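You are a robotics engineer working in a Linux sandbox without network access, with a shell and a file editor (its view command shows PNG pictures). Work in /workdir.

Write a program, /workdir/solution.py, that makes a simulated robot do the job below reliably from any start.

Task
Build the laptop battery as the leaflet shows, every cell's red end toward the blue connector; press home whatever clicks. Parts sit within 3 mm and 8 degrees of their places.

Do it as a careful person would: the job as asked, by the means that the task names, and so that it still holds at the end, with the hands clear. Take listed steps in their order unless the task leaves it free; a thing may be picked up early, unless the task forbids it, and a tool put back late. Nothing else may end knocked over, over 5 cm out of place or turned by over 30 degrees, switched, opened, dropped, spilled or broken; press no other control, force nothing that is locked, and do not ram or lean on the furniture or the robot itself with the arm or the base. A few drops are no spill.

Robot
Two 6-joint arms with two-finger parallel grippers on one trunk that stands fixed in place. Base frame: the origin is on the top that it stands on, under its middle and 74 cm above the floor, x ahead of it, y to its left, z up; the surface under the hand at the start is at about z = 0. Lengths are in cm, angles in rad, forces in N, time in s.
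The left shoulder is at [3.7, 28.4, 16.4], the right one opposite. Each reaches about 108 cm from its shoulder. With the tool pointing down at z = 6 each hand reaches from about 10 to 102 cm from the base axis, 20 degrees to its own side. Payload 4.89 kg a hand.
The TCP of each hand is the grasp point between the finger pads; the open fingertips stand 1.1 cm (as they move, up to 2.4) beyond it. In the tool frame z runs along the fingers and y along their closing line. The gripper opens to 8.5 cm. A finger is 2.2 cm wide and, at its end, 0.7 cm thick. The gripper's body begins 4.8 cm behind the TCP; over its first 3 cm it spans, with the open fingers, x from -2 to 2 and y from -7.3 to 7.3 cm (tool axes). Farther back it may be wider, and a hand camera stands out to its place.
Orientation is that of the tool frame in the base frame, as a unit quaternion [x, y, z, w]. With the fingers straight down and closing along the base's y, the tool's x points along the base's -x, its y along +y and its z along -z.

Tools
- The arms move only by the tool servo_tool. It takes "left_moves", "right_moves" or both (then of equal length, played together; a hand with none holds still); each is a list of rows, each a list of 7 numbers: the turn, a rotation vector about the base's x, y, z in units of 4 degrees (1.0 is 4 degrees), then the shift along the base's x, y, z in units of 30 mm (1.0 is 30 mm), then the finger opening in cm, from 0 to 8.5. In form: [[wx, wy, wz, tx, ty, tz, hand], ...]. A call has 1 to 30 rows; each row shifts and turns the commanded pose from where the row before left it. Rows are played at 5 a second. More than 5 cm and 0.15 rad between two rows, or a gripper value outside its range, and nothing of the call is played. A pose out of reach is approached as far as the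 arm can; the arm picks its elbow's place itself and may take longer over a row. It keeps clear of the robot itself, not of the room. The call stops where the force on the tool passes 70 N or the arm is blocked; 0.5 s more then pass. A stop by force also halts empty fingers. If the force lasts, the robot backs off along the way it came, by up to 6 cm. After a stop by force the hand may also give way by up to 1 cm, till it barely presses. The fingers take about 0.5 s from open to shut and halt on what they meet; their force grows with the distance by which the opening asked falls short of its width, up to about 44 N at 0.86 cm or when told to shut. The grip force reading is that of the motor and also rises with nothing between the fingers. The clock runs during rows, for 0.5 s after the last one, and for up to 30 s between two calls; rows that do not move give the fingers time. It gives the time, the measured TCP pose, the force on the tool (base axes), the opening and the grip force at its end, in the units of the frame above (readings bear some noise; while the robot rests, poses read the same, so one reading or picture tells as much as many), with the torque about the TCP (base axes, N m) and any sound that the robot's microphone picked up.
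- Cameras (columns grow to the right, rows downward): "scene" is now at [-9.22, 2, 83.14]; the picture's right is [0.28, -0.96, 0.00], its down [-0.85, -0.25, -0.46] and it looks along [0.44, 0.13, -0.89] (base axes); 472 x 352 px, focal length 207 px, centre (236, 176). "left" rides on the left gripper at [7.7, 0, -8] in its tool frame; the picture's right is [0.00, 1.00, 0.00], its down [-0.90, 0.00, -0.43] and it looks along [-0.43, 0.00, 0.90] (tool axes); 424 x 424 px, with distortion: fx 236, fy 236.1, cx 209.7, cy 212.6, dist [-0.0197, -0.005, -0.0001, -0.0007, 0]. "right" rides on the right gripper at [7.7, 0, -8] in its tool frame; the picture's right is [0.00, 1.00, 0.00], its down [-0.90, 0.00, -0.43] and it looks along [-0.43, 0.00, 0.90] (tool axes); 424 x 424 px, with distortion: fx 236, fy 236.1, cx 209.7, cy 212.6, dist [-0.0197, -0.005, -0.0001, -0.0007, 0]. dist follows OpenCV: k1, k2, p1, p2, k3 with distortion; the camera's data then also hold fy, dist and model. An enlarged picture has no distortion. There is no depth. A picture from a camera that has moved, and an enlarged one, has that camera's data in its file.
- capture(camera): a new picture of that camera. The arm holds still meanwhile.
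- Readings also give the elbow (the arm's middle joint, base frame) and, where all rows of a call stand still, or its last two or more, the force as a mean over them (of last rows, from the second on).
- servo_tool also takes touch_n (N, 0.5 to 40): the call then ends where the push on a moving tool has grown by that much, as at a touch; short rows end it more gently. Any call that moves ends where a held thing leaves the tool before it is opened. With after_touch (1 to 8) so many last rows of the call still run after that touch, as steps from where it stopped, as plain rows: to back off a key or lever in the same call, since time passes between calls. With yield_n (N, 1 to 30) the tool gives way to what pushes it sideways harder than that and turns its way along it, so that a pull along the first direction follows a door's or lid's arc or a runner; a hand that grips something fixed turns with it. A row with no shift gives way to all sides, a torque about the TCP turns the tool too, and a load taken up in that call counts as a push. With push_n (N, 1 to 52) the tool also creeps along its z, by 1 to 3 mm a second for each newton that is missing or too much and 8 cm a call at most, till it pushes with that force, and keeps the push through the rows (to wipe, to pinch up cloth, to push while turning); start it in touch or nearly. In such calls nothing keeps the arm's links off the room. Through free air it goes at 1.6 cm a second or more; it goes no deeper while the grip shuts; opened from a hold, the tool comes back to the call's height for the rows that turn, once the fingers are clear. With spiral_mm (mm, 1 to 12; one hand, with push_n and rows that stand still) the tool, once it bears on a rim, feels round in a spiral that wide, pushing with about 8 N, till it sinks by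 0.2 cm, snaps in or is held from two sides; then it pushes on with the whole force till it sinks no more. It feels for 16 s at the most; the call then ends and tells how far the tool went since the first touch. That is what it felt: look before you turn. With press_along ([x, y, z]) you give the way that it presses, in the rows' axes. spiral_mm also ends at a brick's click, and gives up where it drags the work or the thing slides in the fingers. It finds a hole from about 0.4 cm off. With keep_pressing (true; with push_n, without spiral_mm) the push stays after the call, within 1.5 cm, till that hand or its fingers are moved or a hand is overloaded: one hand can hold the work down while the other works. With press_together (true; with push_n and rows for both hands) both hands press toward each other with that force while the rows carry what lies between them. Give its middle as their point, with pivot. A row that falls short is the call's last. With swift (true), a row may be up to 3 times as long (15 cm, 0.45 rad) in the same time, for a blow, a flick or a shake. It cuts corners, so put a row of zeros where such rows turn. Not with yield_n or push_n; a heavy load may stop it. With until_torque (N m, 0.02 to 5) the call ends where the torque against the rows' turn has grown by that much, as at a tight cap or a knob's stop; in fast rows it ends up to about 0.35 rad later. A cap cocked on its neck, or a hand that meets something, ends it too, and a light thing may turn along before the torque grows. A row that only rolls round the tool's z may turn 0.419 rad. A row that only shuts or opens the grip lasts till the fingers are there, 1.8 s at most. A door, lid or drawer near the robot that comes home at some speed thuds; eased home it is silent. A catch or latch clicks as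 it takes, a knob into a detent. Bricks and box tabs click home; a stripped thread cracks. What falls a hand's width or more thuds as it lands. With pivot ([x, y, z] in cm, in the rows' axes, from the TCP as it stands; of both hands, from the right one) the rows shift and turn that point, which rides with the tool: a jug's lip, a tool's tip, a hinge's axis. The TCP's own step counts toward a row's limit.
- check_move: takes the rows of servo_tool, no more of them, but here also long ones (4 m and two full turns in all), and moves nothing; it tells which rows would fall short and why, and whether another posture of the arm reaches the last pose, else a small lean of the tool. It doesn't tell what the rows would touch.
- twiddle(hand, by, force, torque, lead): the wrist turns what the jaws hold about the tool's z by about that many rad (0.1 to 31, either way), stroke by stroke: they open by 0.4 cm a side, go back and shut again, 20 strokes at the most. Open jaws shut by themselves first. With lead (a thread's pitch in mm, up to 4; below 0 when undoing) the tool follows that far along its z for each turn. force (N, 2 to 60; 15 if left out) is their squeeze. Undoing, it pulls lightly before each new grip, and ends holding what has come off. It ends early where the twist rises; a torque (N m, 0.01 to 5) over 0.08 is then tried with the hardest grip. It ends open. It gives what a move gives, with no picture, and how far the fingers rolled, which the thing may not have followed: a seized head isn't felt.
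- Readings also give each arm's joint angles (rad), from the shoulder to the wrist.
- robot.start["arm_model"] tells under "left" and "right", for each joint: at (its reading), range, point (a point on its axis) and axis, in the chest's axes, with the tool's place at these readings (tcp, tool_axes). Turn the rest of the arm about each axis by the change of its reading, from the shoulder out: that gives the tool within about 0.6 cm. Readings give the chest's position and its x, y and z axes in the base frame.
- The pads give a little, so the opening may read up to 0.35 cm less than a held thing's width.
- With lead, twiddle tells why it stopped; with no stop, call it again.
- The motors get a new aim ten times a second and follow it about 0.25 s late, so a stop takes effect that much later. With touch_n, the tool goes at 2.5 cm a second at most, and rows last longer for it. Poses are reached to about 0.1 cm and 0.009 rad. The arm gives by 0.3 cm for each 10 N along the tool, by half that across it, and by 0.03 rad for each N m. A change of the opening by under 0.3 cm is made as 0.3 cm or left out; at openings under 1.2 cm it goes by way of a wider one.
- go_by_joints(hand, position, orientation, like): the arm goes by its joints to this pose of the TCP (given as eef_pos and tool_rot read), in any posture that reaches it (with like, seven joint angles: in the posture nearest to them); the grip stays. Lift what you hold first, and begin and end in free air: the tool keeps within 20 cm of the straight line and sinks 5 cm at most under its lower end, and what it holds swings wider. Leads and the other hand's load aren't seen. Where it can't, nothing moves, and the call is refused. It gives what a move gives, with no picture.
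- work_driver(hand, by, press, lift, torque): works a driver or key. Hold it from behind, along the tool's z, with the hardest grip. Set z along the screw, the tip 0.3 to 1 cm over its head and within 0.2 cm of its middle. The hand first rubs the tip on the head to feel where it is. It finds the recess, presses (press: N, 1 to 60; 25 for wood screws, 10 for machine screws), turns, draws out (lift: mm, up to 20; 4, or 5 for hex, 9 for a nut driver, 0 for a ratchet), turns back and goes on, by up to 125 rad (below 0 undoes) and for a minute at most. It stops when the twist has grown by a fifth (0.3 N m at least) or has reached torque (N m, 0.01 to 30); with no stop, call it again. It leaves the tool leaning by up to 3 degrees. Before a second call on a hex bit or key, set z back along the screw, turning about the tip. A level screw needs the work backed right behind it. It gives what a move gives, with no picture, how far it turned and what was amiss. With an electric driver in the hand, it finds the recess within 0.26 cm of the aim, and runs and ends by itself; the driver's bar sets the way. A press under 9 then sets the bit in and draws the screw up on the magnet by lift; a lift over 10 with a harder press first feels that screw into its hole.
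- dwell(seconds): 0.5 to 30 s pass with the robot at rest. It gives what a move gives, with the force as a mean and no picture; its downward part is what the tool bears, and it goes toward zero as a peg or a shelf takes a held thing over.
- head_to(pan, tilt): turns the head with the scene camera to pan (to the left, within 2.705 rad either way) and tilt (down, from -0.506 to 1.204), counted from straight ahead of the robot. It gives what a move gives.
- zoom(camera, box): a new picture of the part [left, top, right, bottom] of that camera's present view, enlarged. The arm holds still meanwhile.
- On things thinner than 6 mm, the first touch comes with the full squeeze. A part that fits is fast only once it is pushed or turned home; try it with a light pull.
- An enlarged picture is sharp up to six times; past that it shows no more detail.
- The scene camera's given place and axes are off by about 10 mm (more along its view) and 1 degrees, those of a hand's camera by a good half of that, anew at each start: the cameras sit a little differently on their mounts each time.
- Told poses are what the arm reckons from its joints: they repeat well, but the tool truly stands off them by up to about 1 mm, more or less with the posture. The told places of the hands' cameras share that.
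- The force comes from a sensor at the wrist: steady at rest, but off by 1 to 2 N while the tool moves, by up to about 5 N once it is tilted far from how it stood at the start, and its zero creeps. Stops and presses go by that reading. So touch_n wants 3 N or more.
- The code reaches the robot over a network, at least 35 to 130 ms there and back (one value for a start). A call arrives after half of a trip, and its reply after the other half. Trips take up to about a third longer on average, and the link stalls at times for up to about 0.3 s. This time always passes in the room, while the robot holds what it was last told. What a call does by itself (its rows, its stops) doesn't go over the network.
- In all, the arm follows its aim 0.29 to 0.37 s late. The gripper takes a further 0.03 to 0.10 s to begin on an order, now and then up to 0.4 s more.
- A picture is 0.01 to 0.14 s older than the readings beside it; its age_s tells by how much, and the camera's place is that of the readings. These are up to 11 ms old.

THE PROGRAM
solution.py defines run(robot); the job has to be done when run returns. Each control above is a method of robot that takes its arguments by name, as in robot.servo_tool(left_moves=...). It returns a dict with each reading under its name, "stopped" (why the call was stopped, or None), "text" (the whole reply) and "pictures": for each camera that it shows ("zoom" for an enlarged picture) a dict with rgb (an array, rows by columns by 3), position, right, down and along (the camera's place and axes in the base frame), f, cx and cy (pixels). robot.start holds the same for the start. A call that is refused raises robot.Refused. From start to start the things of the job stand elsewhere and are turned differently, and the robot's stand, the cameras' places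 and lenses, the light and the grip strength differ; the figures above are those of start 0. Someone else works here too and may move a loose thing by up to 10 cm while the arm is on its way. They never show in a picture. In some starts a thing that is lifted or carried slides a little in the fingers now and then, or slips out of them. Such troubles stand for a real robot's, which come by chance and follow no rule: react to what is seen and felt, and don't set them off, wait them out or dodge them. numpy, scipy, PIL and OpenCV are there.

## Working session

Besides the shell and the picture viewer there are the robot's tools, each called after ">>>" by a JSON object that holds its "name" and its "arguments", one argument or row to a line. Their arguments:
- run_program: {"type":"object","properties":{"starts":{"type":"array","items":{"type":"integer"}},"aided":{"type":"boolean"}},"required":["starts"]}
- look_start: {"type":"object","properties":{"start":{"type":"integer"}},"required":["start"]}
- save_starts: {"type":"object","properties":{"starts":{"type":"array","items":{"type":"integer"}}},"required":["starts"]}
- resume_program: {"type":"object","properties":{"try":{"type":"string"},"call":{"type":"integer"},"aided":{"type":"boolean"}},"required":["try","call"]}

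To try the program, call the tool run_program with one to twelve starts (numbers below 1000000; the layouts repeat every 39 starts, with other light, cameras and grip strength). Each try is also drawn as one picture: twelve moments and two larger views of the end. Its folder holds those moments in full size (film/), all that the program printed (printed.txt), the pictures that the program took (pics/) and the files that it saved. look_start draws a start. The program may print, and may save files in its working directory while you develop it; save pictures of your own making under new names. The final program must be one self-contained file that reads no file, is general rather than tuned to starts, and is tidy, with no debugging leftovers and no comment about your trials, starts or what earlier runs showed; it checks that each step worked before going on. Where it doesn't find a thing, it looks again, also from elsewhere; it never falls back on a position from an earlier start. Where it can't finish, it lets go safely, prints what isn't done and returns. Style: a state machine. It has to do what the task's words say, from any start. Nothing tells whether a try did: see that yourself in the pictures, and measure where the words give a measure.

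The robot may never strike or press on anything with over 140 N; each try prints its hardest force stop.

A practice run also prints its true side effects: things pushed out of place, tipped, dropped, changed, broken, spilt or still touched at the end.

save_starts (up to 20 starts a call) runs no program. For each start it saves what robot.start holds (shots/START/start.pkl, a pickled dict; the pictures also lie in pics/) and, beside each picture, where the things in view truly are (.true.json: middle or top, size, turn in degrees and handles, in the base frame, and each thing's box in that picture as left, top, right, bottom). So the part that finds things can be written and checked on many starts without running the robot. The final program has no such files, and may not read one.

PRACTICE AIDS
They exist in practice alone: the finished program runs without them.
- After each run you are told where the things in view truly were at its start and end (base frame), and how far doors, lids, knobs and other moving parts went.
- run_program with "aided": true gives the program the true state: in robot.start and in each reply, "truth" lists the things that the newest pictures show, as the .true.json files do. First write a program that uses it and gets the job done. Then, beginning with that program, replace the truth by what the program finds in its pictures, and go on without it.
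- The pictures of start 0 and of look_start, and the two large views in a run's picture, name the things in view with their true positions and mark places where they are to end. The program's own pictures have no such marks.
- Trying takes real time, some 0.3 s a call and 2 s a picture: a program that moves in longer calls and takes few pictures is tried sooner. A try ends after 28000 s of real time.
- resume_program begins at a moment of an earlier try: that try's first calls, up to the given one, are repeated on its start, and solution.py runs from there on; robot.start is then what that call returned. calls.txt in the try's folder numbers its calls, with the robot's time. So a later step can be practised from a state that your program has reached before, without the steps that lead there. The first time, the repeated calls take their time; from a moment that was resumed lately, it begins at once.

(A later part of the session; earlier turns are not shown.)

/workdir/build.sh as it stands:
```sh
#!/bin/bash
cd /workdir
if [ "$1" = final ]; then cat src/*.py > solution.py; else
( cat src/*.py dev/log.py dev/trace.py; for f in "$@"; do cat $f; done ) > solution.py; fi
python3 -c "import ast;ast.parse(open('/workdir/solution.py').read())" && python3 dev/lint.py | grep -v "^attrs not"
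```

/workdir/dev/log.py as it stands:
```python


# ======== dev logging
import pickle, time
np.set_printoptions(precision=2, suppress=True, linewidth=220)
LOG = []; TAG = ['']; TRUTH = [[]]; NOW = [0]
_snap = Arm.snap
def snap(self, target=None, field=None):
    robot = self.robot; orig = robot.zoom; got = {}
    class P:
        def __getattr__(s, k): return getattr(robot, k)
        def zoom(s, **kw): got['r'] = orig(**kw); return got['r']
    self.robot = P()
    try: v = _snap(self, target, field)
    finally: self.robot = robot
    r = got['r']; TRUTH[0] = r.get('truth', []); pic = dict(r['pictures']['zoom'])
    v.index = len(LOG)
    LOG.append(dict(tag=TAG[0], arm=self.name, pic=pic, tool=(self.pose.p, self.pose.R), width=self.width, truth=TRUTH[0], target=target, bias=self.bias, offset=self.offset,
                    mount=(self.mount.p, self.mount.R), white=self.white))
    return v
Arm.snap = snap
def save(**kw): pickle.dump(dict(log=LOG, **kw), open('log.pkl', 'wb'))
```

```bash
cd /workdir; cat src/b_arm.py; cat dev/trace.py
```

```text
# ---------------------------------------------------------------- the arms

class Trouble(Exception):
    """A step did not work out; the state machine decides what comes next."""


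CAMERA = Pose((7.7, 0, -8), turn(Y, -25.5) @ turn(UP, 90))
OPEN = 8.5
PAD_HALF = 1.1
UPPER_ARM, FOREARM, WRIST_LINK, WRIST_TO_TCP, WRIST_OFFSET = 42.5, 39.2, 10.0, 24.2, 13.35
FOLDED, SPAN, ROLL_RANGE = 17.5, 92, 169
TRAVEL_HEIGHT = 9.5
PALM = (((-2, 2), (-6.5, 6.5), (-7.8, -5.2)), ((-3.8, 3.8), (-4.3, 4.3), (-14, -7.8)),
        ((4, 9.6), (-2.6, 2.6), (-11.5, -7.3)), ((-5.6, -3.8), (-2.6, 2.6), (-12, -7.4)))
FINGER_BOXES = 8
# The head camera's mast between the arms: its foot, the block on that, and the pole.
MAST = [Solid(Pose((0, 0, 4), turn(Y, 90)), (8, 11.2, 11.2), cylinder=True), Solid(Pose((-1, 0, 9)), (17, 5.6, 3)),
        Solid(Pose((-7.6, 0, 40), turn(Y, 77.5)), (62, 4.8, 4.8), cylinder=True)]


def fingertip(opening):
    """How far the fingertips stand beyond the TCP."""
    return np.sqrt(32.66 - (opening / 2 - 0.53) ** 2) - 3.32


def hand_boxes(opening):
    """The fingers and then the rest of the hand as boxes, each given by its ranges along the tool's axes."""
    tip, face = fingertip(opening), opening / 2
    finger = np.array([((-PAD_HALF, PAD_HALF), (face, face + 0.68), (tip - 3.7, tip)),
                       ((-0.75, 0.75), (face + 0.68, face + 1.35), (tip - 3.2, tip - 0.6)),
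                       ((-1.4, 1.4), (face + 0.3, face + 2.2), (tip - 4.8, tip - 3.2)),
                       ((-1.7, 1.7), (face + 0.3, face + 3.2), (tip - 7, tip - 4.8))])
    return np.vstack([finger, finger * [[1], [-1], [1]], PALM])


def hand_solids(tool, opening):
    return [Solid(tool @ Pose(box.mean(axis=1)), np.ptp(box, axis=1)) for box in hand_boxes(opening)]


@lru_cache(maxsize=None)
def hand_points(opening):
    return np.vstack([skin(box, np.clip(np.ptp(box, axis=1).min() / 2, 0.35, 1.2)) for box in hand_boxes(opening)])


class Arm:
    """One arm with its gripper and its camera."""

    def __init__(self, robot, name):
        self.robot, self.name = robot, name
        self.side = 1 if name == "left" else -1
        self.base = np.add(robot.start["chest position"], robot.start["arm_model"][name]["point"][0])
        self.lens = robot.start["pictures"][name]
        self.mount, self.white, self.calibrated = Pose((0, 0, 0)), None, False
        self.offset = np.zeros(3)   # from this arm's pictures to the frame that both arms share
        self.bias = np.zeros(3)     # from its pose readings to that frame
        self.felt = np.zeros(3)     # the share of that which only a touch has shown
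        self.snaps = 0
        self.station = None         # the name of the place where it waits
        self.grip = None            # how it holds a part
        self.read(robot.start)
        self.aim, self.opening = self.pose, OPEN
        told = (self.pose @ CAMERA).local(self.lens["position"])
        self.camera = CAMERA @ Pose(told * (np.abs(told) > 0.25))   # its told place on the hand, but for the readings' noise
        self.align(self.lens)

    @property
    def load(self):
        """Points of the held part, in the tool's frame."""
        return None if self.grip is None else self.grip.held(self.grip.kind.points)

    @property
    def part_pose(self):
        return self.pose @ self.grip.held

    # readings

    def read(self, reply):
        rotation = Rotation.from_quat(reply[self.name + "_tool_rot"]).as_matrix()
        self.pose = Pose(reply[self.name + "_eef_pos"] + self.bias, rotation)
        self.width = reply[self.name + "_gripper_width"]
        self.force = np.array(reply[self.name + "_wrist_force"])
        self.snaps += any("snap" in line or "click" in line for line in reply["text"].splitlines() if line.startswith("heard"))

    def align(self, picture):
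        """Brings the pose readings into line with the place that a picture tells for the camera."""
        self.correct(picture["position"] + self.offset + self.felt - self.pose(self.camera.p))

    def trim(self, change):
        """Corrects the pose readings for good, by what a touch has shown."""
        self.felt = self.felt + change
        self.correct(change)

    def correct(self, change):
        self.bias, self.pose, self.aim = self.bias + change, self.pose.shifted(change), self.aim.shifted(change)

    # kinematics

    def wrist(self, p, z):
        """The wrist's middle, the way that the arm points, and the way from the forearm's end to the wrist."""
        middle = p - WRIST_TO_TCP * z
        out = (middle - self.base)[:2]
        pan = np.arctan2(out[1], out[0]) + self.side * np.arcsin(min(1, WRIST_OFFSET / np.linalg.norm(out)))
        ahead = vec(np.cos(pan), np.sin(pan), 0)
        return middle, ahead, unit(np.cross(z, np.cross(UP, ahead)))

    def roll(self, pose):
        z, x = pose.R[:, 2], -pose.R[:, 0]
        link = self.wrist(pose.p, z)[2]
        return np.degrees(np.arctan2(np.cross(x, link) @ z, link @ x))

    def posed(self, p, z, roll):
        return Pose(p, axes(-turn(-z, roll) @ self.wrist(p, z)[2], z))

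    def forearm_end(self, pose):
        """How far out from the shoulder, and how far up, the forearm ends."""
        middle, ahead, link = self.wrist(pose.p, pose.R[:, 2])
        joint = middle - WRIST_LINK * link - self.base
        return joint @ ahead, joint[2]

    def elbow_room(self, pose):
        """How much farther the wrist is from the shoulder than where the arm folds onto itself."""
        return np.hypot(*self.forearm_end(pose)) - FOLDED

    def links(self, pose):
        """Middles of balls of 5 cm radius that fill the wrist and the forearm; None if the pose is beyond reach."""
        z = pose.R[:, 2]
        middle, ahead, link = self.wrist(pose.p, z)
        joint, (out, up) = middle - WRIST_LINK * link, self.forearm_end(pose)
        span = np.hypot(out, up)
        if not 10 < span < UPPER_ARM + FOREARM - 0.7 or np.linalg.norm((middle - self.base)[:2]) < 20:
            return None
        lift = np.arctan2(up, out) + np.arccos((span ** 2 + UPPER_ARM ** 2 - FOREARM ** 2) / (2 * span * UPPER_ARM))
        elbow = self.base + UPPER_ARM * (np.cos(lift) * ahead + np.sin(lift) * UP)
        spine = [pose.p - 16 * z, middle, middle - 4 * z, middle + 3 * link, joint - 4 * link, joint,
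                 self.base + out * ahead + up * UP, elbow]
        return np.vstack([np.linspace(a, b, 4) for a, b in zip(spine, spine[1:])])

    def clearance(self, pose, opening, solids, load=None):
        """The least distance from the hand, its load and the arm to the solids; negative if the pose won't do."""
        balls = self.links(pose)
        if balls is None:
            return -9.0
        hand = hand_points(round(opening, 1))
        points = pose(hand if load is None else np.vstack([hand, load]))
        least = min(9.0, self.elbow_room(pose), (ROLL_RANGE - abs(self.roll(pose))) / 2)
        for solid in solids:
            least = min(least, solid.distance(balls).min() - 5)
            if solid.distance(pose.p)[0] < 20:
                least = min(least, solid.distance(points).min())
        return least

    def sweep(self, a, b, step=4.0, swing=7.5):
        """Poses from a to b, with the wrist rolling the way that its range allows."""
        roll_a, roll_b = self.roll(a), self.roll(b)
        count = int(np.ceil(max(a.cm_from(b) / step, a.degrees_from(b) / swing, 1e-6)))
        plain = a.degrees_from(b) < 20 and abs(roll_b - roll_a) < 180
        rotation = rotvec(b.R @ a.R.T)
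        while True:
            poses = []
            for t in np.arange(1, count + 1) / count:
                p = a.p + (b.p - a.p) * t
                if plain:
                    poses.append(Pose(p, Rotation.from_rotvec(rotation * t).as_matrix() @ a.R))
                else:
                    z = unit(a.R[:, 2] * (1 - t) + b.R[:, 2] * t)
                    poses.append(self.posed(p, z, roll_a + (roll_b - roll_a) * t))
            widest = max(p.degrees_from(q) for p, q in zip([a] + poses, poses))
            if widest <= swing + 0.3:
                return poses
            count = int(np.ceil(count * widest / swing))

    def trail(self, start, stops, **pace):
        return [p for a, b in zip([start] + stops, stops) for p in self.sweep(a, b, **pace)]

    def rows(self, poses, opening):
        return [[float(v) for v in (*np.degrees(rotvec(b.R @ a.R.T)) / 4, *(b.p - a.p) / 3, opening)]
                for a, b in zip([self.aim] + poses, poses)]

    # planning

    def reaches(self, stops):
        """Asks the robot whether it can pass through these poses."""
        for step in (2.5, 4, 6, 9, 14, 22, 40):
            poses = self.trail(self.aim, stops, step=step, swing=3 * step)
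            if len(poses) <= 30:
                break
        try:
            reply = self.robot.check_move(**{self.name + "_moves": self.rows(poses[:30], self.opening)})
        except self.robot.Refused:
            return False
        return "every row is in reach" in reply["text"]

    def route(self, goal, solids, opening=OPEN, then=(), ways=()):
        """Stops on a free way to goal, from where the arm can also go on through the poses of then; or None.

        The given ways are tried before the arm's own.
        """
        start, load = self.aim, self.load
        opening = opening if self.grip is None else self.grip.width
        margin = min(1.0, *(self.clearance(end, opening, solids, load) for end in (start, goal))) - 0.05
        if self.links(goal) is None:
            return None
        refusals = 0
        for stops in chain(ways, self.ways(goal, lambda pose: self.clearance(pose, opening, solids, load))):
            stops = [b for a, b in zip([start] + stops, stops) if a.cm_from(b) > 0.01 or a.degrees_from(b) > 0.1] or [goal]
            poses = self.trail(start, stops, step=2.0, swing=10)
            room = (self.clearance(p, opening, solids, load) - self.berth(p, start, goal, margin) for p in poses)
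            if all(r >= 0 for r in room):
                if self.reaches(stops + list(then)):
                    return stops
                refusals += 1
                if refusals > 1 + len(ways):
                    break
        return None

    def ways(self, goal, room):
        """Lists of stops that may lead to goal, the plainest first; room tells how free a pose is."""
        start = self.aim
        height = max(TRAVEL_HEIGHT, min(start.p[2], goal.p[2]))

        def lifted(*poses):
            return [pose.raised(max(0, height - pose.p[2])) for pose in poses]

        def abreast(*poses):
            return [pose.shifted(vec(np.clip(pose.p[0], 30, 36) - pose.p[0], 0, 3)) for pose in poses]

        risen, over = lifted(start, goal)
        middle = self.posed(vec(31, (start.p[1] + goal.p[1]) / 2, max(height, 18)), -UP, (self.roll(start) + self.roll(goal)) / 2)
        yield from ([goal], [risen, over, goal], [risen, middle, over, goal], [risen, *abreast(risen, over), over, goal],
                    [risen, middle, goal], [middle, goal])
        for wide in (5, 9):
            leave, enter = (max((pose.shifted(vec(0, aside, 1)) for aside in (0, wide, -wide)), key=room) for pose in (start, goal))
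            risen, over = lifted(leave, enter)
            yield [leave, risen, *abreast(risen, over), over, enter, goal]

    @staticmethod
    def berth(pose, start, goal, at_ends):
        """The room to leave round the arm: more in mid-way, where it is fast and cuts corners."""
        away = min(np.linalg.norm((pose.p - end.p)[:2]) for end in (start, goal))
        return min(1.4, at_ends + 0.2 * away)

    # moving

    def play(self, poses, **options):
        """Runs through the poses, one to a row; True if a touch ended it."""
        for first in range(0, len(poses), 30):
            batch = poses[first:first + 30]
            reply = self.robot.servo_tool(**{self.name + "_moves": self.rows(batch, self.opening)}, **options)
            self.read(reply)
            self.station = None
            stopped = reply["stopped"]
            self.aim = self.pose if stopped else batch[-1]
            if not stopped:
                continue
            if "as much as was asked" in stopped:
                return True
            if "left the tool" in stopped:
                raise Trouble("the part slipped out of the fingers")
            raise Trouble("the %s arm was stopped: %s" % (self.name, stopped))
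        return False

    def move(self, *stops, opening=None, step=4.0):
        """Goes through free air to the last stop and makes sure that it got there."""
        if opening is not None and self.grip is None:
            self.opening = opening
        goal = stops[-1]
        self.play(self.trail(self.aim, list(stops), step=step) + [goal])
        for attempt in range(5):
            if self.is_at(goal, 0.14, 0.7) or not self.is_at(goal, 4, 20) or np.linalg.norm(self.force) > 12:
                break
            if attempt % 2:
                self.aim = self.pose
            self.play(self.sweep(self.aim, goal, step=1.0) + [goal])
        if not self.is_at(goal, 0.3, 1.5):
            raise Trouble("the %s arm fell short" % self.name)

    def is_at(self, goal, cm, degrees):
        return self.pose.cm_from(goal) < cm and self.pose.degrees_from(goal) < degrees

    def settle(self):
        """Trims the last of the sideways error off the pose, for a close fit."""
        goal = self.aim
        for _ in range(4):
            error = (goal.p - self.pose.p) * (1, 1, 0)
            if np.linalg.norm(error) < 0.045:
                return
            self.play([goal.shifted(0.7 * error)])
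            self.aim = goal

    def feel(self, goal, force=4.0, step=0.12, fast_for=0.0):
        """Creeps straight to goal, the first stretch briskly; True if it met something on the way."""
        way = goal.p - self.aim.p
        fast_for = min(fast_for, np.linalg.norm(way) - 0.05)
        poses, start = [], self.aim
        if fast_for > 0:
            start = Pose(self.aim.p + unit(way) * fast_for, goal.R)
            poses = self.sweep(self.aim, start, step=0.45)
        return self.play(poses + self.sweep(start, goal, step=step) + [goal], touch_n=force)

    def push(self, most, lowest):
        """Presses down ever harder till a catch snaps, the force is reached or the TCP is as low as told, and eases off again.

        It gives way to the sides, so as not to drag the work along.
        """
        snaps, aims = self.snaps, [self.aim]
        for _ in range(12):
            if self.snaps > snaps or self.force[2] > most - 2 or self.pose.p[2] < lowest:
                break
            self.play([self.aim.shifted(0.02 * self.force * (1, 1, 0)).raised(-min(0.25, 0.03 * (most - self.force[2])))])
            aims.append(self.aim)
        self.play(aims[::-1])

    def set_fingers(self, opening):
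        self.opening = min(OPEN, opening)
        self.play([self.aim] * 2)

    def has(self, grip):
        """Whether the fingers stand as far apart as they should in that grip."""
        return max(0.06, grip.narrowest - 0.38) < self.width < grip.width + 0.35

    def snap(self, target=None, field=None):
        """A picture, enlarged round target so that it spans field cm there."""
        box = [0.0, 0.0, 424.0, 424.0]
        if target is not None:
            x, y, depth = (self.pose @ self.camera @ self.mount).local(target)
            f = self.lens["f"]
            half = np.clip(f * field / 2 / depth, 35.5, 211)
            middle = np.clip(vec(self.lens["cx"] + f * x / depth, self.lens["cy"] + f * y / depth), half, 424 - half)
            box = [float(v) for v in (*(middle - half), *(middle + half))]
        picture = self.robot.zoom(camera=self.name, box=box)["pictures"]["zoom"]
        self.align(picture)
        return View(picture, self)
import traceback, copy, sys, os
STATES='survey calibrate take_stock sound search choose examine miss clear_way nudge shove pick hand_over set_aside insert press check inspect_circuit prop_up inspect_plate straighten recover leave'.split()
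LIMIT=[3000]; ASM=[None]; CALLS=[0]; T0=time.time()
KEY={'cell':'green battery','upper shell':'upper battery','lower shell':'lower battery'}
def _near(kind,p):
    T=[t for t in TRUTH[0] if KEY.get(kind.name,kind.name) in t['name']]
    return min(T,key=lambda t:np.linalg.norm(np.array(t['centre'])-p)) if T else None
def _truth(kind,p):
    t=_near(kind,p)
    return 'T%s y%d t%d'%(t['centre'],t.get('yaw'),t.get('tilt')) if t else ''
FITS=[]; DEPTH=[0]
_fit=fit
def fit(kind,start,views,spread,frame=np.eye(3),reach=0.5):
    pose,s=_fit(kind,start,views,spread,frame,reach)
    FITS.append(dict(state=TAG[0],kind=kind.name,start=(start.p,start.R),views=[v.index for v in views],spread=spread,frame=frame,reach=reach,pose=(pose.p,pose.R),support=s))
    if not DEPTH[0]:
        d=frame.T@(pose.p-start.p); w=np.degrees(frame.T@rotvec(pose.R@start.R.T))
        print('   #%d %s v%s sup %.2f %s y%.1f t%.1f d%s w%s %s'%(len(FITS)-1,kind.name[-9:],[v.index for v in views],s,pose.p,bearing(pose.R[:,0]),angle_between(pose.R[:,2],UP),d,w.round(1),_truth(kind,pose.p)))
    return pose,s
def _quiet(cls,name,show):
    f=cls.__dict__[name]
    def g(self,*a,**k):
        DEPTH[0]+=1
        try: r=f(self,*a,**k)
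        finally: DEPTH[0]-=1
        if not DEPTH[0]: show(self,r,a)
        return r
    setattr(cls,name,g)
def _showfit(word):
    return lambda s,r,a:print('   %s %s v%s #%d sup %.2f %s y%.1f t%.1f R2%s %s'%(word,s.name[-9:],[v.index for v in a[1]],len(FITS)-1,r[1],r[0].p,bearing(r[0].R[:,0]),angle_between(r[0].R[:,2],UP),r[0].R[2],_truth(s,r[0].p)))
_quiet(Kind,'recognise',_showfit('recognise'))
_quiet(StandingPlate,'measure',_showfit('standing'))
_quiet(Bench,'take_in',lambda s,r,a:print('   take_in v%d'%a[0].index,{k.name[-5:]:s.wanted(k) for k in LOOSE_KINDS if s.wanted(k)}))
_feel=Arm.feel
def feel(self,goal,*a,**k):
    r=_feel(self,goal,*a,**k); asm=ASM[0]
    gap=' in shell %s turn %s'%((asm.bench.shell@asm.place.seat).local(self.part_pose.p),np.degrees(rotvec(self.pose.R@goal.R.T))) if TAG[0]=='insert' and self.grip else ''
    if r or TAG[0]!='pick': print('   feel',a,'touch' if r else 'free','left',self.pose.p-goal.p,'F',self.force,'w',self.width,gap)
    return r
Arm.feel=feel
_mv=Arm.move
def mv(self,*stops,**k):
    try: return _mv(self,*stops,**k)
    except Trouble as t:
        if 'fell short' in str(t): print('   SHORT goal',stops[-1].p,stops[-1].R[:,2],'pose',self.pose.p,'deg %.1f'%self.pose.degrees_from(stops[-1]),'elbow %.1f roll %d'%(self.elbow_room(self.pose),self.roll(self.pose)),'F',self.force)
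        raise
Arm.move=mv
_push=Arm.push
def push(self,*a):
    z=self.pose.p[2]; n=self.snaps; _push(self,*a); print('   push snaps',self.snaps-n,'F',self.force,'dz %.2f'%(self.pose.p[2]-z))
Arm.push=push
_read=Arm.read
def read(self,reply):
    _read(self,reply); NOW[0]=reply.get('t',0)
    for l in reply['text'].split('\n'):
        if not l.startswith(('t:','left','right','chest','head','stops so far')) and 'as much as was asked' not in l: print('   !!',l[:200],'t=%.1f'%NOW[0],self.pose.p)
Arm.read=read
_mount=solve_mount
def solve_mount(arm,sightings,shell):
    r=_mount(arm,sightings,shell); print('   mount',arm.name,[len(c) for _,c in sightings],'rms %.3f'%r[1],r[0].p,'y%.2f'%bearing(r[0].R[:,0])); return r
_ms=measure_shell
def measure_shell(views,shell):
    r=_ms(views,shell); T=[t for t in TRUTH[0] if 'lower battery' in t['name']]
    FITS.append(dict(state=TAG[0],kind='lower shell',start=(shell.p,shell.R),views=[v.index for v in views],pose=(r.p,r.R) if r else None))
    print('   shell v%d'%views[0].index,'%s y%.2f d%s'%(r.p,bearing(r.R[:,0]),shell.local(r.p)[:2]) if r else None,T[0]['centre'] if T else ''); return r
_plan=Crew.plan_grip
def plan_grip(self,*a):
    t=time.time(); g=_plan(self,*a)
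    print('   plan',self.arm.name,'%s cost %.1f open %.2f roll %d z%s%s'%(g.purpose,g.cost,g.opening,self.arm.roll(g.tool),g.tool.R[:,2],' grounded'*bool(g.grounded)) if g else None,'%.1fs'%(time.time()-t)); return g
Crew.plan_grip=plan_grip
_hold=Crew.check_hold
def check_hold(self,*a):
    arm=self.arm; before=arm.part_pose; r=_hold(self,*a); t=_near(self.part.kind,before.p)
    if t: print('   HOLD %s truth-expected (tool axes) %s tilt %d; taken %s'%(self.part.kind.name[-9:],(np.array(t['centre'])-before.p)@arm.pose.R,t['tilt'],(arm.part_pose.p-before.p)@arm.pose.R))
    return r
Crew.check_hold=check_hold
_take=Crew.take
def take(self,grip):
    try: _take(self,grip)
    finally: print('   take w %.2f (%.2f)'%(self.arm.width,grip.width),'F',self.arm.force)
Crew.take=take
LAST={}
def verdict(asm):
    sh=[t for t in TRUTH[0] if 'lower battery' in t['name']]
    if not sh and TAG[0]!='end': return
    if not sh: sh=[t for t in TRUTH[0] if 'upper battery' in t['name'] and asm.bench.over_shell(np.array(t['centre']))]
    if not sh: sh=[dict(centre=asm.bench.shell.p,yaw=round(bearing(asm.bench.shell.R[:,0])))]
    S=flat_pose(np.array(sh[0]['centre'])*(1,1,0)+(0,0,1),sh[0]['yaw'])
    for i,pl in enumerate(asm.bench.places):
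        t=_near(pl.kind,S(pl.seat.p))
        if t and np.linalg.norm(S.local(t['centre'])-pl.seat.p)<1.5:
            LAST[i]=(S.local(t['centre'])-pl.seat.p,wrap(t['yaw']-sh[0]['yaw'],360 if pl.kind.twins==(0,) else 180),t['tilt'])
_snap2=Arm.snap
def snap2(self,*a,**k):
    v=_snap2(self,*a,**k)
    if ASM[0].bench: verdict(ASM[0])
    return v
Arm.snap=snap2
def _state(name):
    f=getattr(Assembly,name)
    def g(self):
        TAG[0]=name
        if time.time()-T0>LIMIT[0]: raise KeyboardInterrupt
        if name not in('choose',): print('[%s] t=%.0f call=%d %s'%(name,NOW[0],CALLS[0],('%s %s'%(self.place.kind.name,self.place.seat.p[:2])) if self.place and name in('examine','search') else ''),flush=True)
        if name=='choose': checkpoint(self)
        try: r=f(self)
        except (Trouble,self.left.robot.Refused): raise
        except Exception:
            print('EXC '+traceback.format_exc()[-900:].replace('\n','\n   ')); raise
        if name=='take_stock':
            print('   leaflet',self.bench.leaflet.p,self.bench.leaflet_width,'clutter',[c.pose.p for c in self.bench.clutter],'offset',self.right.offset)
            print('   '+'; '.join('%s %s %d'%(p.kind.name[-5:],p.pose.p.round(1),bearing(p.pose.R[:,0])) for p in self.bench.parts))
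        if name=='press': print('   heights',np.array(self.heights),'snapped',self.snapped)
        return after(self,name,r)
    setattr(Assembly,name,g)
for n in STATES: _state(n)
def checkpoint(asm): pass
def after(asm,name,r): return r
START=int(os.getcwd().split('start')[-1]) if 'start' in os.getcwd() else -1
class Counted:
    def __init__(s,r): s._r=r
    def __getattr__(s,k):
        f=getattr(s._r,k)
        if k in('start','Refused'): return f
        def g(*a,**kw): CALLS[0]+=1; return f(*a,**kw)
        return g
def run(robot):
    out=open('trace.txt','w'); real=sys.stdout
    class Tee:
        def write(s,x): out.write(x); out.flush()
        def flush(s): pass
    sys.stdout=Tee()
    try:
        asm=ASM[0]=Assembly(Counted(robot)); asm.run()
    except BaseException: print(traceback.format_exc())
    try:
        if TRUTH[0] and asm.bench:
            BEFORE=dict(LAST); LAST.clear(); TAG[0]='end'
            for arm in asm.arms: arm.snap(asm.bench.shell.p,30)
            for i in (12,0,1,2,3):
                p=asm.bench.seats(asm.bench.places[i])[0].p
                for zen,az in ((3,180),(30,180),(35,90),(35,270),(20,0),(50,180)):
                    if i not in LAST and asm.look(asm.right,p,19,zen,az,30):
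                        for field in (5,14,40):
                            if i not in LAST: asm.right.snap(p,field)
            print('   under the cover:',sorted(LAST),'before',BEFORE.get(12),'after',LAST.get(12))
            for i in BEFORE: LAST.setdefault(i,BEFORE[i])
    except BaseException: print(traceback.format_exc())
    bad=[]
    for i,(d,y,t) in sorted(LAST.items()):
        k=asm.bench.places[i].kind; print('   FINAL',i,k.name,d,y,t)
        if np.linalg.norm(d)>0.25 or abs(y)>6 or (t>6 and k is not CELL): bad.append('%d:%s%s y%d t%d'%(i,k.name[-5:],d.round(1),y,t))
    sys.stdout=real; out.close()
    save(fits=FITS)
    L=open('trace.txt').read().split('\n')
    notes=[l[:70] for l in L if l and not l.startswith(('[','   '))]
    print('real %.0f s | %d seen, off: %s | %d notes:'%(time.time()-T0,len(LAST),bad,len(notes)),' | '.join(notes[-4:]))
_upr=Slab.uprightness
def uprightness(self,end,view):
    r=_upr(self,end,view); print('   upright v%d %.1f scale %d top way'%(view.index,r,view.scale(end.p)),end.R[:,1],'end',end.p); FITS.append(dict(state='upright',kind=self.name,views=[view.index],end=(end.p,end.R),merit=r)); return r
Slab.uprightness=uprightness
_cs=Crew.clear_spots
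def clear_spots(self,grip):
    r=_cs(self,grip); print('   spots',len(r),'failures',self.part.failures); return r
Crew.clear_spots=clear_spots
_lr=Crew.low_route
def low_route(self,arm,goal,*a,**k):
    r=_lr(self,arm,goal,*a,**k)
    if r is None: print('   no low route to',goal.p,'clear start %.2f goal %.2f'%tuple(arm.clearance(p,arm.grip.width,self.solids(arm),arm.load) for p in (arm.aim,goal)))
    return r
Crew.low_route=low_route
_ti=Bench.take_in
def take_in(self,view,*a):
    n=list(self.parts); r=_ti(self,view,*a)
    if TAG[0] not in('take_stock',):
        for p in self.parts:
            if p not in n: print('   NEW v%d'%view.index,p.kind.name,p.pose.p,_truth(p.kind,p.pose.p))
    return r
Bench.take_in=take_in
_trim=Arm.trim
def trim(self,c): print('   trim',self.name,c); _trim(self,c)
Arm.trim=trim
_follow=Bench.follow
def follow(self,b):
    old=self.board; _follow(self,b)
    if b is None: print('   board not seen')
    elif self.board is not old: print('board moved',old.p,b.p,bearing(b.R[:,0]))
Bench.follow=follow
_play=Arm.play
def play(self,poses,**k):
    r=_play(self,poses,**k)
    if TAG[0]=='press' and self.force[2]>25: print('      pushing F',self.force,'pose',self.pose.p,'aim',self.aim.p)
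    return r
Arm.play=play
_quiet(Kind,'astray',lambda s,r,a:r and print('   ASTRAY',s.name,a[0].local(r.p),_truth(s,r.p)))
_oh=Circuit.overhang
def overhang(self,view,seat):
    r=_oh(self,view,seat); print('   overhang v%d %.2f'%(view.index,r),_truth(self,seat.p)); return r
Circuit.overhang=overhang
```

```bash
cd /workdir; ./build.sh; grep -n "clamp" runs/059_start258/trace.txt | head -80
```

```text
unused globals []
attrs never used []
lines 2608 longest 145
6:   take_in v19 {'plate': 3, 'cell': 6, ' fuse': 1, 'ector': 1, 'board': 1, 'clamp': 1, 'shell': 1}
7:   take_in v21 {'cell': 6, ' fuse': 1, 'ector': 1, 'board': 1, 'clamp': -1, 'shell': 1}
8:   take_in v22 {'cell': 6, ' fuse': 1, 'clamp': -1}
9:   take_in v23 {'cell': 6, 'clamp': -1}
10:   take_in v24 {'cell': 1, 'clamp': -1}
11:   take_in v25 {'clamp': -1}
13:   plate [ 28.4 -11.9   1.8] 83; clamp [30.   4.9  2. ] -4; clamp [ 36.5 -12.5   2. ] -81; plate [ 28.3 -23.4   1.8] 90; plate [ 28.3 -19.5   1.8] 90; plate [ 28.3 -15.7   1.8] 90; clamp [ 36.5 -22.8   2. ] -85; clamp [ 36.5 -17.6   2. ] -99; shell [44.5  5.7  1.6] -89; ector [ 47.5 -12.9   1.6] 119; board [26.8  6.3  2. ] 90;  fuse [ 57.4 -28.    0.4] 0; cell [22.3 31.7  1.2] 131; cell [22.5 26.   1.6] 2; cell [28.7 31.   2.1] -90; cell [32.7 19.5  2. ] -14; cell [42.2 20.4  1.8] 12; cell [43.5 40.3  1.8] -75
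22:   take_in v28 {'clamp': -1}
40:   take_in v36 {'clamp': -1}
58:   take_in v44 {'clamp': -1}
76:   take_in v52 {'clamp': -1}
102:   take_in v64 {'clamp': -1}
121:   take_in v70 {'clamp': -1}
134:   take_in v75 {'clamp': -1}
153:   take_in v81 {'clamp': -1}
172:   take_in v87 {'clamp': -1}
191:   take_in v93 {'clamp': -1}
209:   take_in v99 {'clamp': -1}
229:   take_in v106 {'clamp': -1}
236:   take_in v110 {'clamp': -1}
240:   take_in v111 {'clamp': -1}
247:   take_in v115 {'clamp': -2}
248:   NEW v115 cell clamp [ 48.26 -19.65   2.01] T[36.5, -17.7, 2.0] y-100 t0
252:   take_in v116 {'clamp': -2}
273:   take_in v123 {'clamp': -2}
280:   take_in v127 {'clamp': -2}
284:   take_in v128 {'clamp': -2}
310:   take_in v137 {'clamp': -2}
332:[examine] t=1044 call=735 cell clamp [-5.78 -0.25]
333:   recognise ell clamp v[145, 146] #519 sup 0.09 [30.33  4.91  2.01] y-0.1 t0.0 R2[ 0. -0.  1.] T[36.5, -12.5, 2.0] y-82 t0
335:The cell clamp is not where it was expected.
336:[examine] t=1048 call=741 cell clamp [-5.78 -0.25]
337:   recognise ell clamp v[147, 148] #533 sup 0.99 [ 36.47 -12.48   1.99] y-81.9 t0.0 R2[-0. -0.  1.] T[36.5, -12.5, 2.0] y-82 t0
338:   take_in v147 {'clamp': -1}
341:   #534 ell clamp v[149] sup 0.93 [ 36.49 -12.46   1.98] y-81.9 t0.0 d[ 0.02  0.02 -0.  ] w[-0.  0. -0.] T[36.5, -12.5, 2.0] y-82 t0
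344:   #536 ell clamp v[150] sup 0.55 [34.59 11.32  5.07] y-89.7 t1.1 d[ 0.07 -0.01  0.04] w[-0. -1. -0.] T[34.7, 11.3, 4.9] y-90 t0
345:   #537 ell clamp v[150] sup 0.39 [34.65 11.33  5.62] y-89.8 t6.7 d[ 0.01  0.   -0.51] w[-0.  -6.6  0. ] T[34.7, 11.3, 4.9] y-90 t0
346:   HOLD ell clamp truth-expected (tool axes) [-0.04 -0.02  0.21] tilt 0; taken [-0.    0.01 -0.  ]
362:[examine] t=1153 call=819 cell clamp [-5.78 -0.25]
364:   recognise ell clamp v[153, 154] #547 sup 0.93 [34.63 11.39  3.35] y-96.4 t2.3 R2[ 0.04 -0.01  1.  ] T[34.6, 11.4, 3.4] y-97 t0
365:   take_in v153 {'clamp': -1}
375:[examine] t=1182 call=844 cell clamp [ 1.08 -0.25]
377:   recognise ell clamp v[157, 158] #562 sup 0.97 [ 36.48 -17.66   1.97] y-100.0 t0.0 R2[ 0. -0.  1.] T[36.5, -17.7, 2.0] y-100 t0
378:   take_in v157 {'clamp': -1}
381:   #563 ell clamp v[159] sup 0.90 [ 36.49 -17.68   1.97] y-100.0 t0.0 d[ 0.01 -0.02 -0.  ] w[ 0.   0.  -0.1] T[36.5, -17.7, 2.0] y-100 t0
384:   #565 ell clamp v[160] sup 0.67 [34.64  4.56  5.14] y-89.9 t0.5 d[-0.   -0.02  0.  ] w[-0.   0.4 -0.1] T[34.6, 4.5, 5.2] y-90 t2
385:   #566 ell clamp v[160] sup 0.63 [34.6   4.56  5.55] y-89.9 t14.0 d[ 0.04 -0.01 -0.42] w[  0.  -14.   -0.1] T[34.6, 4.5, 5.2] y-90 t2
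386:   HOLD ell clamp truth-expected (tool axes) [ 0.03 -0.07 -0.08] tilt 2; taken [-0.01  0.   -0.02]
397:[examine] t=1241 call=888 cell clamp [ 7.95 -0.25]
399:   recognise ell clamp v[163, 164] #581 sup 0.96 [ 36.49 -22.87   2.  ] y-85.9 t0.0 R2[-0. -0.  1.] T[36.5, -22.9, 2.0] y-86 t0
400:   take_in v163 {'clamp': -1}
403:   #582 ell clamp v[165] sup 0.92 [ 36.5  -22.86   1.99] y-86.0 t0.0 d[ 0.    0.01 -0.  ] w[-0.   0.  -0.1] T[36.5, -22.9, 2.0] y-86 t0
410:[examine] t=1272 call=913 cell clamp [ 7.95 -0.25]
412:   recognise ell clamp v[168, 169] #593 sup 0.97 [29.84 -1.9   1.18] y94.3 t0.0 R2[-0.  0.  1.] T[29.9, -1.9, 1.2] y-86 t0
413:   take_in v168 {'clamp': -1}
416:   #594 ell clamp v[170] sup 0.76 [30.06 -1.9   1.18] y94.4 t0.0 d[0.22 0.   0.  ] w[ 0.  -0.   0.1] T[29.9, -1.9, 1.2] y-86 t0
423:[examine] t=1298 call=936 cell clamp [ 7.95 -0.25]
425:   recognise ell clamp v[173, 174] #604 sup 0.72 [29.67 -1.67  1.4 ] y-94.6 t22.2 R2[0.38 0.05 0.93] T[29.7, -1.7, 1.2] y-93 t0
426:   take_in v173 {'clamp': -1}
428:   recognise ell clamp v[175, 176] #616 sup 0.92 [29.65 -1.63  1.17] y86.8 t0.0 R2[0. 0. 1.] T[29.7, -1.7, 1.2] y-93 t0
429:   take_in v175 {'clamp': -1}
432:   #617 ell clamp v[177] sup 0.88 [29.68 -1.65  1.16] y86.8 t0.1 d[ 0.03 -0.02 -0.  ] w[ 0.  0. -0.] T[29.7, -1.7, 1.2] y-93 t0
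436:   #619 ell clamp v[178] sup 0.73 [34.62 -2.31  5.12] y90.4 t0.6 d[ 0.01 -0.01  0.01] w[ 0.   0.8 -0. ] T[34.6, -2.3, 5.1] y-90 t0
437:   #620 ell clamp v[178] sup 0.45 [34.61 -2.3   5.7 ] y90.3 t9.0 d[ 0.02 -0.   -0.57] w[-0.  -8.8  0. ] T[34.6, -2.3, 5.1] y-90 t0
438:   HOLD ell clamp truth-expected (tool axes) [ 0.04 -0.01  0.02] tilt 0; taken [ 0.01 -0.01 -0.02]
462:   take_in v186 {'clamp': -1}
498:   FINAL 13 cell clamp [-0.03  0.05 -0.03] -7.0 0
499:   FINAL 14 cell clamp [ 0.01 -0.05 -0.03] 0.0 0
500:   FINAL 15 cell clamp [ 0.05 -0.05 -0.03] 0.0 0
```

>>> {"name": "run_program", "arguments": {
  "starts": [256,401,260,261,273,274,275,276],
  "aided": true
}}

```text
start 256: the program ran to its end; ended at 1383 s after 1184 calls; force stops 0; side effects: none; picture: runs/061_start256/film.png
truly, at the start (base frame, cm): green battery cell middle [18.5, 37.3, 1.9], turned -122.0 degrees; green battery cell middle [8.9, -2.2, 0.9], turned -114.0 degrees; green battery cell middle [17.6, 29.4, 1.9], turned 83.0 degrees; green battery cell middle [31.8, 21.9, 1.9], turned 39.0 degrees; green battery cell middle [36.8, 35.4, 1.9], turned 140.0 degrees; green battery cell middle [40.5, 25.0, 1.9], turned -62.0 degrees; protection board middle [21.8, 5.5, 2.0], turned -90.0 degrees; cell clamp middle [31.5, -12.5, 2.0], turned -82.0 degrees; cell clamp middle [31.5, -17.7, 2.0], turned -100.0 degrees; cell clamp middle [31.5, -22.9, 2.0], turned -86.0 degrees; connector block middle [33.1, -9.3, 1.6], turned 103.0 degrees; thermal fuse middle [50.4, -20.0, 0.4], turned -82.0 degrees; upper battery shell middle [39.5, 5.5, 1.8], turned -90.0 degrees; battery leaflet middle [56.0, 4.6, 13.3], turned -89.0 degrees; lower battery shell middle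 [29.8, 5.5, 2.2], turned -90.0 degrees; grey job board middle [30.3, 5.5, 1.0], turned -90.0 degrees
truly, at the end (base frame, cm): green battery cell middle [30.6, 13.4, 2.1], turned -89.0 degrees; green battery cell middle [28.5, 6.4, 2.1], turned -90.0 degrees; green battery cell middle [30.6, 6.6, 2.1], turned -90.0 degrees; cell clamp middle [29.5, 11.3, 3.2], turned -90.0 degrees; connector block middle [30.4, -5.3, 2.5], turned -90.0 degrees; upper battery shell middle [29.8, 5.5, 2.8], turned -90.0 degrees; lower battery shell middle [29.8, 5.5, 2.2], turned -90.0 degrees; grey job board middle [30.3, 5.5, 1.0], turned -90.0 degrees; battery leaflet middle [56.0, 4.6, 13.3], turned -89.0 degrees
real 1465 s | 17 seen, off: ['3:plate[-0.  -0.1  0. ] y0 t8'] | 4 notes: pick: the cell seems to have moved | The cell clamp is not where it was expected. | The cell clamp is not where it was expected. | The battery is built.

start 401: the program ran to its end; ended at 1355 s after 1194 calls; force stops 0; side effects: none; picture: runs/061_start401/film.png
truly, at the start (base frame, cm): green battery cell middle [42.7, 38.3, 1.9], turned 94.0 degrees; green battery cell middle [33.6, 40.9, 1.9], turned -82.0 degrees; green battery cell middle [28.1, 27.4, 1.9], turned 95.0 degrees; green battery cell middle [40.4, 28.4, 1.9], turned -164.0 degrees; protection board middle [21.8, 10.5, 2.0], turned -90.0 degrees; cell clamp middle [31.5, -7.5, 2.0], turned -82.0 degrees; connector block middle [41.1, -9.0, 1.6], turned 83.0 degrees; thermal fuse middle [39.9, -20.3, 1.4], turned 126.0 degrees; upper battery shell middle [39.5, 10.5, 1.8], turned -90.0 degrees; battery leaflet middle [57.5, 4.3, 13.3], turned -88.0 degrees; lower battery shell middle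 [29.8, 10.5, 2.2], turned -90.0 degrees; grey job board middle [30.3, 10.5, 1.0], turned -90.0 degrees
truly, at the end (base frame, cm): green battery cell middle [28.5, 11.4, 2.1], turned -90.0 degrees; green battery cell middle [30.7, 11.4, 2.1], turned -90.0 degrees; upper battery shell middle [29.9, 10.6, 2.8], turned -90.0 degrees; lower battery shell middle [29.9, 10.6, 2.2], turned -90.0 degrees; grey job board middle [30.3, 10.5, 1.0], turned -90.0 degrees; battery leaflet middle [57.5, 4.3, 13.3], turned -88.0 degrees
real 1486 s | 17 seen, off: [] | 3 notes: pick: the cell seems to have moved | The cell is not where it was expected. | The battery is built.

start 260: the program ran to its end; ended at 1371 s after 1106 calls; force stops 0; side effects: none; picture: runs/061_start260/film.png
truly, at the start (base frame, cm): green battery cell middle [53.1, 36.6, 0.9], turned 115.0 degrees; connector block middle [41.7, -11.6, 1.6], turned 112.0 degrees; thermal fuse middle [40.2, -23.8, 1.4], turned -74.0 degrees; upper battery shell middle [39.5, 5.5, 1.8], turned -90.0 degrees; battery leaflet middle [56.5, 3.5, 13.3], turned -87.0 degrees; lower battery shell middle [29.8, 5.5, 2.2], turned -90.0 degrees; orange cloth middle [28.8, -53.1, 1.7], its own corners [[26.4, -49.2, 0.1], [21.1, -56.9, 0.3], [31.8, -61.6, 0.1], [39.6, -44.0, 0.1]], 29% lying open; grey job board middle [30.3, 5.5, 1.0], turned -90.0 degrees
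truly, at the end (base frame, cm): green battery cell middle [28.5, -0.4, 2.1], turned -90.0 degrees; upper battery shell middle [29.9, 5.6, 2.8], turned -90.0 degrees; lower battery shell middle [29.9, 5.6, 2.2], turned -90.0 degrees; grey job board middle [30.3, 5.5, 1.0], turned -90.0 degrees; battery leaflet middle [56.5, 3.5, 13.3], turned -87.0 degrees
real 1503 s | 17 seen, off: [] | 1 notes: The battery is built.

start 261: the program ran to its end; ended at 1443 s after 1150 calls; force stops 0; side effects: none; picture: runs/061_start261/film.png
truly, at the start (base frame, cm): green battery cell middle [37.9, 34.0, 1.9], turned -156.0 degrees; green battery cell middle [47.6, 28.6, 1.9], turned -127.0 degrees; green battery cell middle [36.0, 43.3, 2.0], turned -66.0 degrees; green battery cell middle [34.2, 28.7, 1.9], turned -179.0 degrees; cell clamp middle [36.5, -7.5, 2.0], turned -82.0 degrees; cell clamp middle [36.5, -12.7, 2.0], turned -100.0 degrees; cell clamp middle [36.5, -17.9, 2.0], turned -86.0 degrees; connector block middle [47.2, -7.7, 1.6], turned -103.0 degrees; thermal fuse middle [56.0, -15.3, 0.4], turned 158.0 degrees; upper battery shell middle [44.5, 10.5, 1.8], turned -90.0 degrees; battery leaflet middle [62.1, 12.4, 13.3], turned -88.0 degrees; lower battery shell middle [34.8, 10.5, 2.2], turned -90.0 degrees; grey job board middle [35.3, 10.5, 1.0], turned -90.0 degrees; orange cloth middle [33.8, -48.1, 1.7], its own corners [[31.4, -44.2, 0.1], [26.1, -51.9, 0.3], [36.8, -56.6, 0.1], [44.6, -39.0, 0.1]], 29% lying open
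truly, at the end (base frame, cm): green battery cell middle [35.7, 4.5, 2.1], turned -90.0 degrees; green battery cell middle [35.7, 11.5, 2.1], turned -90.0 degrees; green battery cell middle [33.5, 11.5, 2.1], turned -90.0 degrees; green battery cell middle [35.7, 18.3, 2.1], turned -90.0 degrees; upper battery shell middle [34.9, 10.6, 2.8], turned -90.0 degrees; lower battery shell middle [34.9, 10.6, 2.2], turned -90.0 degrees; grey job board middle [35.3, 10.5, 1.0], turned -90.0 degrees; battery leaflet middle [62.1, 12.4, 13.3], turned -88.0 degrees
real 1484 s | 17 seen, off: [] | 2 notes: pick: the part slipped out of the fingers | The battery is built.

start 273: the program ran to its end; ended at 1310 s after 1051 calls; force stops 0; side effects: none; picture: runs/061_start273/film.png
truly, at the start (base frame, cm): green battery cell middle [42.9, 32.9, 1.9], turned 114.0 degrees; green battery cell middle [33.6, 23.7, 1.9], turned -90.0 degrees; cell clamp middle [31.5, -12.5, 2.0], turned -82.0 degrees; cell clamp middle [31.5, -17.7, 2.0], turned -100.0 degrees; cell clamp middle [31.5, -22.9, 2.0], turned -86.0 degrees; connector block middle [42.4, -8.7, 1.6], turned 77.0 degrees; thermal fuse middle [42.3, -28.1, 1.4], turned -35.0 degrees; upper battery shell middle [39.5, 5.5, 1.8], turned -90.0 degrees; battery leaflet middle [56.2, 3.6, 13.3], turned -91.0 degrees; lower battery shell middle [29.8, 5.5, 2.2], turned -90.0 degrees; grey job board middle [30.3, 5.5, 1.0], turned -90.0 degrees; orange cloth middle [28.8, -53.1, 1.7], its own corners [[26.4, -49.2, 0.1], [21.1, -56.9, 0.3], [31.8, -61.6, 0.1], [39.6, -44.0, 0.1]], 29% lying open
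truly, at the end (base frame, cm): green battery cell middle [28.5, 6.4, 2.1], turned -90.0 degrees; green battery cell middle [30.7, 6.4, 2.1], turned -90.0 degrees; connector block middle [30.5, -5.3, 2.5], turned 90.0 degrees; upper battery shell middle [29.9, 5.6, 2.8], turned -90.0 degrees; lower battery shell middle [29.9, 5.6, 2.2], turned -90.0 degrees; grey job board middle [30.3, 5.5, 1.0], turned -90.0 degrees; battery leaflet middle [56.2, 3.6, 13.3], turned -91.0 degrees
real 1362 s | 17 seen, off: [] | 2 notes: The cell clamp is not where it was expected. | The battery is built.

start 274: the program ran to its end; ended at 1560 s after 1236 calls; force stops 0; side effects: none; picture: runs/061_start274/film.png
truly, at the start (base frame, cm): green battery cell middle [17.5, 32.4, 1.9], turned -153.0 degrees; green battery cell middle [21.5, 22.8, 1.9], turned 30.0 degrees; green battery cell middle [29.0, 38.3, 1.9], turned -173.0 degrees; green battery cell middle [28.2, 23.7, 1.9], turned -90.0 degrees; green battery cell middle [38.2, 31.1, 1.9], turned 115.0 degrees; green battery cell middle [33.6, 23.7, 1.9], turned -90.0 degrees; protection board middle [21.8, 5.5, 2.0], turned -90.0 degrees; cell clamp middle [31.5, -12.5, 2.0], turned -82.0 degrees; cell clamp middle [31.5, -17.7, 2.0], turned -100.0 degrees; cell clamp middle [31.5, -22.9, 2.0], turned -86.0 degrees; connector block middle [41.1, -14.4, 1.6], turned 118.0 degrees; thermal fuse middle [40.3, -25.5, 1.4], turned -69.0 degrees; upper battery shell middle [39.5, 5.5, 1.8], turned -90.0 degrees; battery leaflet middle [56.8, -2.1, 13.3], turned -91.0 degrees; lower battery shell middle [29.8, 5.5, 2.2], turned -90.0 degrees; grey job board middle [30.3, 5.5, 1.0], turned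 -90.0 degrees
truly, at the end (base frame, cm): green battery cell middle [28.6, 13.3, 2.1], turned -90.0 degrees; green battery cell middle [30.8, 6.4, 2.1], turned -90.0 degrees; connector block middle [30.5, -5.3, 2.5], turned -90.0 degrees; upper battery shell middle [29.9, 5.6, 2.8], turned -90.0 degrees; lower battery shell middle [29.9, 5.6, 2.2], turned -90.0 degrees; grey job board middle [30.3, 5.5, 1.0], turned -90.0 degrees; battery leaflet middle [56.8, -2.1, 13.3], turned -91.0 degrees
real 1633 s | 17 seen, off: [] | 5 notes: The contact plate is not where it was expected. | pick: the part slipped out of the fingers | insert: the part slipped out of the fingers | The battery is built.

start 275: the program ran to its end; ended at 1500 s after 1222 calls; force stops 0; side effects: none; picture: runs/061_start275/film.png
truly, at the start (base frame, cm): green battery cell middle [26.7, 33.7, 1.9], turned -6.0 degrees; green battery cell middle [17.8, 23.9, 1.9], turned 83.0 degrees; green battery cell middle [40.7, 31.7, 1.9], turned -36.0 degrees; green battery cell middle [28.2, 23.7, 1.9], turned -90.0 degrees; green battery cell middle [16.9, 36.4, 1.9], turned -166.0 degrees; green battery cell middle [47.0, 7.2, 0.9], turned 92.0 degrees; protection board middle [21.8, 5.5, 2.0], turned -90.0 degrees; connector block middle [41.7, -13.7, 1.6], turned 141.0 degrees; thermal fuse middle [45.0, -27.5, 0.7], turned 96.0 degrees; upper battery shell middle [38.2, 1.3, 1.8], turned -90.0 degrees; battery leaflet middle [57.6, 2.5, 13.3], turned -88.0 degrees; lower battery shell middle [29.8, 5.5, 2.2], turned -90.0 degrees; grey job board middle [30.3, 5.5, 1.0], turned -90.0 degrees
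truly, at the end (base frame, cm): green battery cell middle [28.4, 13.4, 2.1], turned -90.0 degrees; green battery cell middle [30.7, 6.4, 2.1], turned -90.0 degrees; connector block middle [30.4, -5.3, 2.5], turned 90.0 degrees; upper battery shell middle [29.8, 5.6, 2.8], turned -90.0 degrees; lower battery shell middle [29.8, 5.6, 2.2], turned -90.0 degrees; grey job board middle [30.3, 5.5, 1.0], turned -90.0 degrees; battery leaflet middle [57.6, 2.5, 13.3], turned -88.0 degrees
real 1542 s | 17 seen, off: [] | 3 notes: The protection board is not where it was expected. | The cell clamp is not where it was expected. | The battery is built.

start 276: the program ran to its end; ended at 1330 s after 1086 calls; force stops 0; side effects: none; picture: runs/061_start276/film.png
truly, at the start (base frame, cm): green battery cell middle [45.7, 35.4, 1.9], turned 155.0 degrees; green battery cell middle [44.1, 40.9, 1.9], turned -14.0 degrees; green battery cell middle [33.2, 28.7, 1.9], turned -90.0 degrees; green battery cell middle [38.2, 53.3, 0.9], turned 164.0 degrees; green battery cell middle [43.0, 27.4, 1.9], turned 19.0 degrees; cell clamp middle [36.5, -7.5, 2.0], turned -82.0 degrees; connector block middle [46.5, -7.6, 1.6], turned 40.0 degrees; thermal fuse middle [46.7, -23.4, 1.4], turned 153.0 degrees; upper battery shell middle [44.5, 10.5, 1.8], turned -90.0 degrees; battery leaflet middle [61.3, 6.7, 13.3], turned -90.0 degrees; lower battery shell middle [34.8, 10.5, 2.2], turned -90.0 degrees; grey job board middle [35.3, 10.5, 1.0], turned -90.0 degrees
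truly, at the end (base frame, cm): green battery cell middle [35.8, 4.5, 2.1], turned -90.0 degrees; green battery cell middle [33.5, 18.3, 2.1], turned -90.0 degrees; green battery cell middle [35.8, 18.5, 2.1], turned -89.0 degrees; green battery cell middle [33.5, 4.6, 2.1], turned -90.0 degrees; green battery cell middle [35.7, 11.4, 2.1], turned -90.0 degrees; cell clamp middle [34.7, 16.3, 3.2], turned -90.0 degrees; connector block middle [35.5, -0.3, 2.5], turned -90.0 degrees; upper battery shell middle [34.9, 10.6, 2.8], turned -90.0 degrees; lower battery shell middle [34.9, 10.6, 2.2], turned -90.0 degrees; grey job board middle [35.3, 10.5, 1.0], turned -90.0 degrees; battery leaflet middle [61.3, 6.7, 13.3], turned -90.0 degrees
real 1423 s | 17 seen, off: [] | 1 notes: The battery is built.
```

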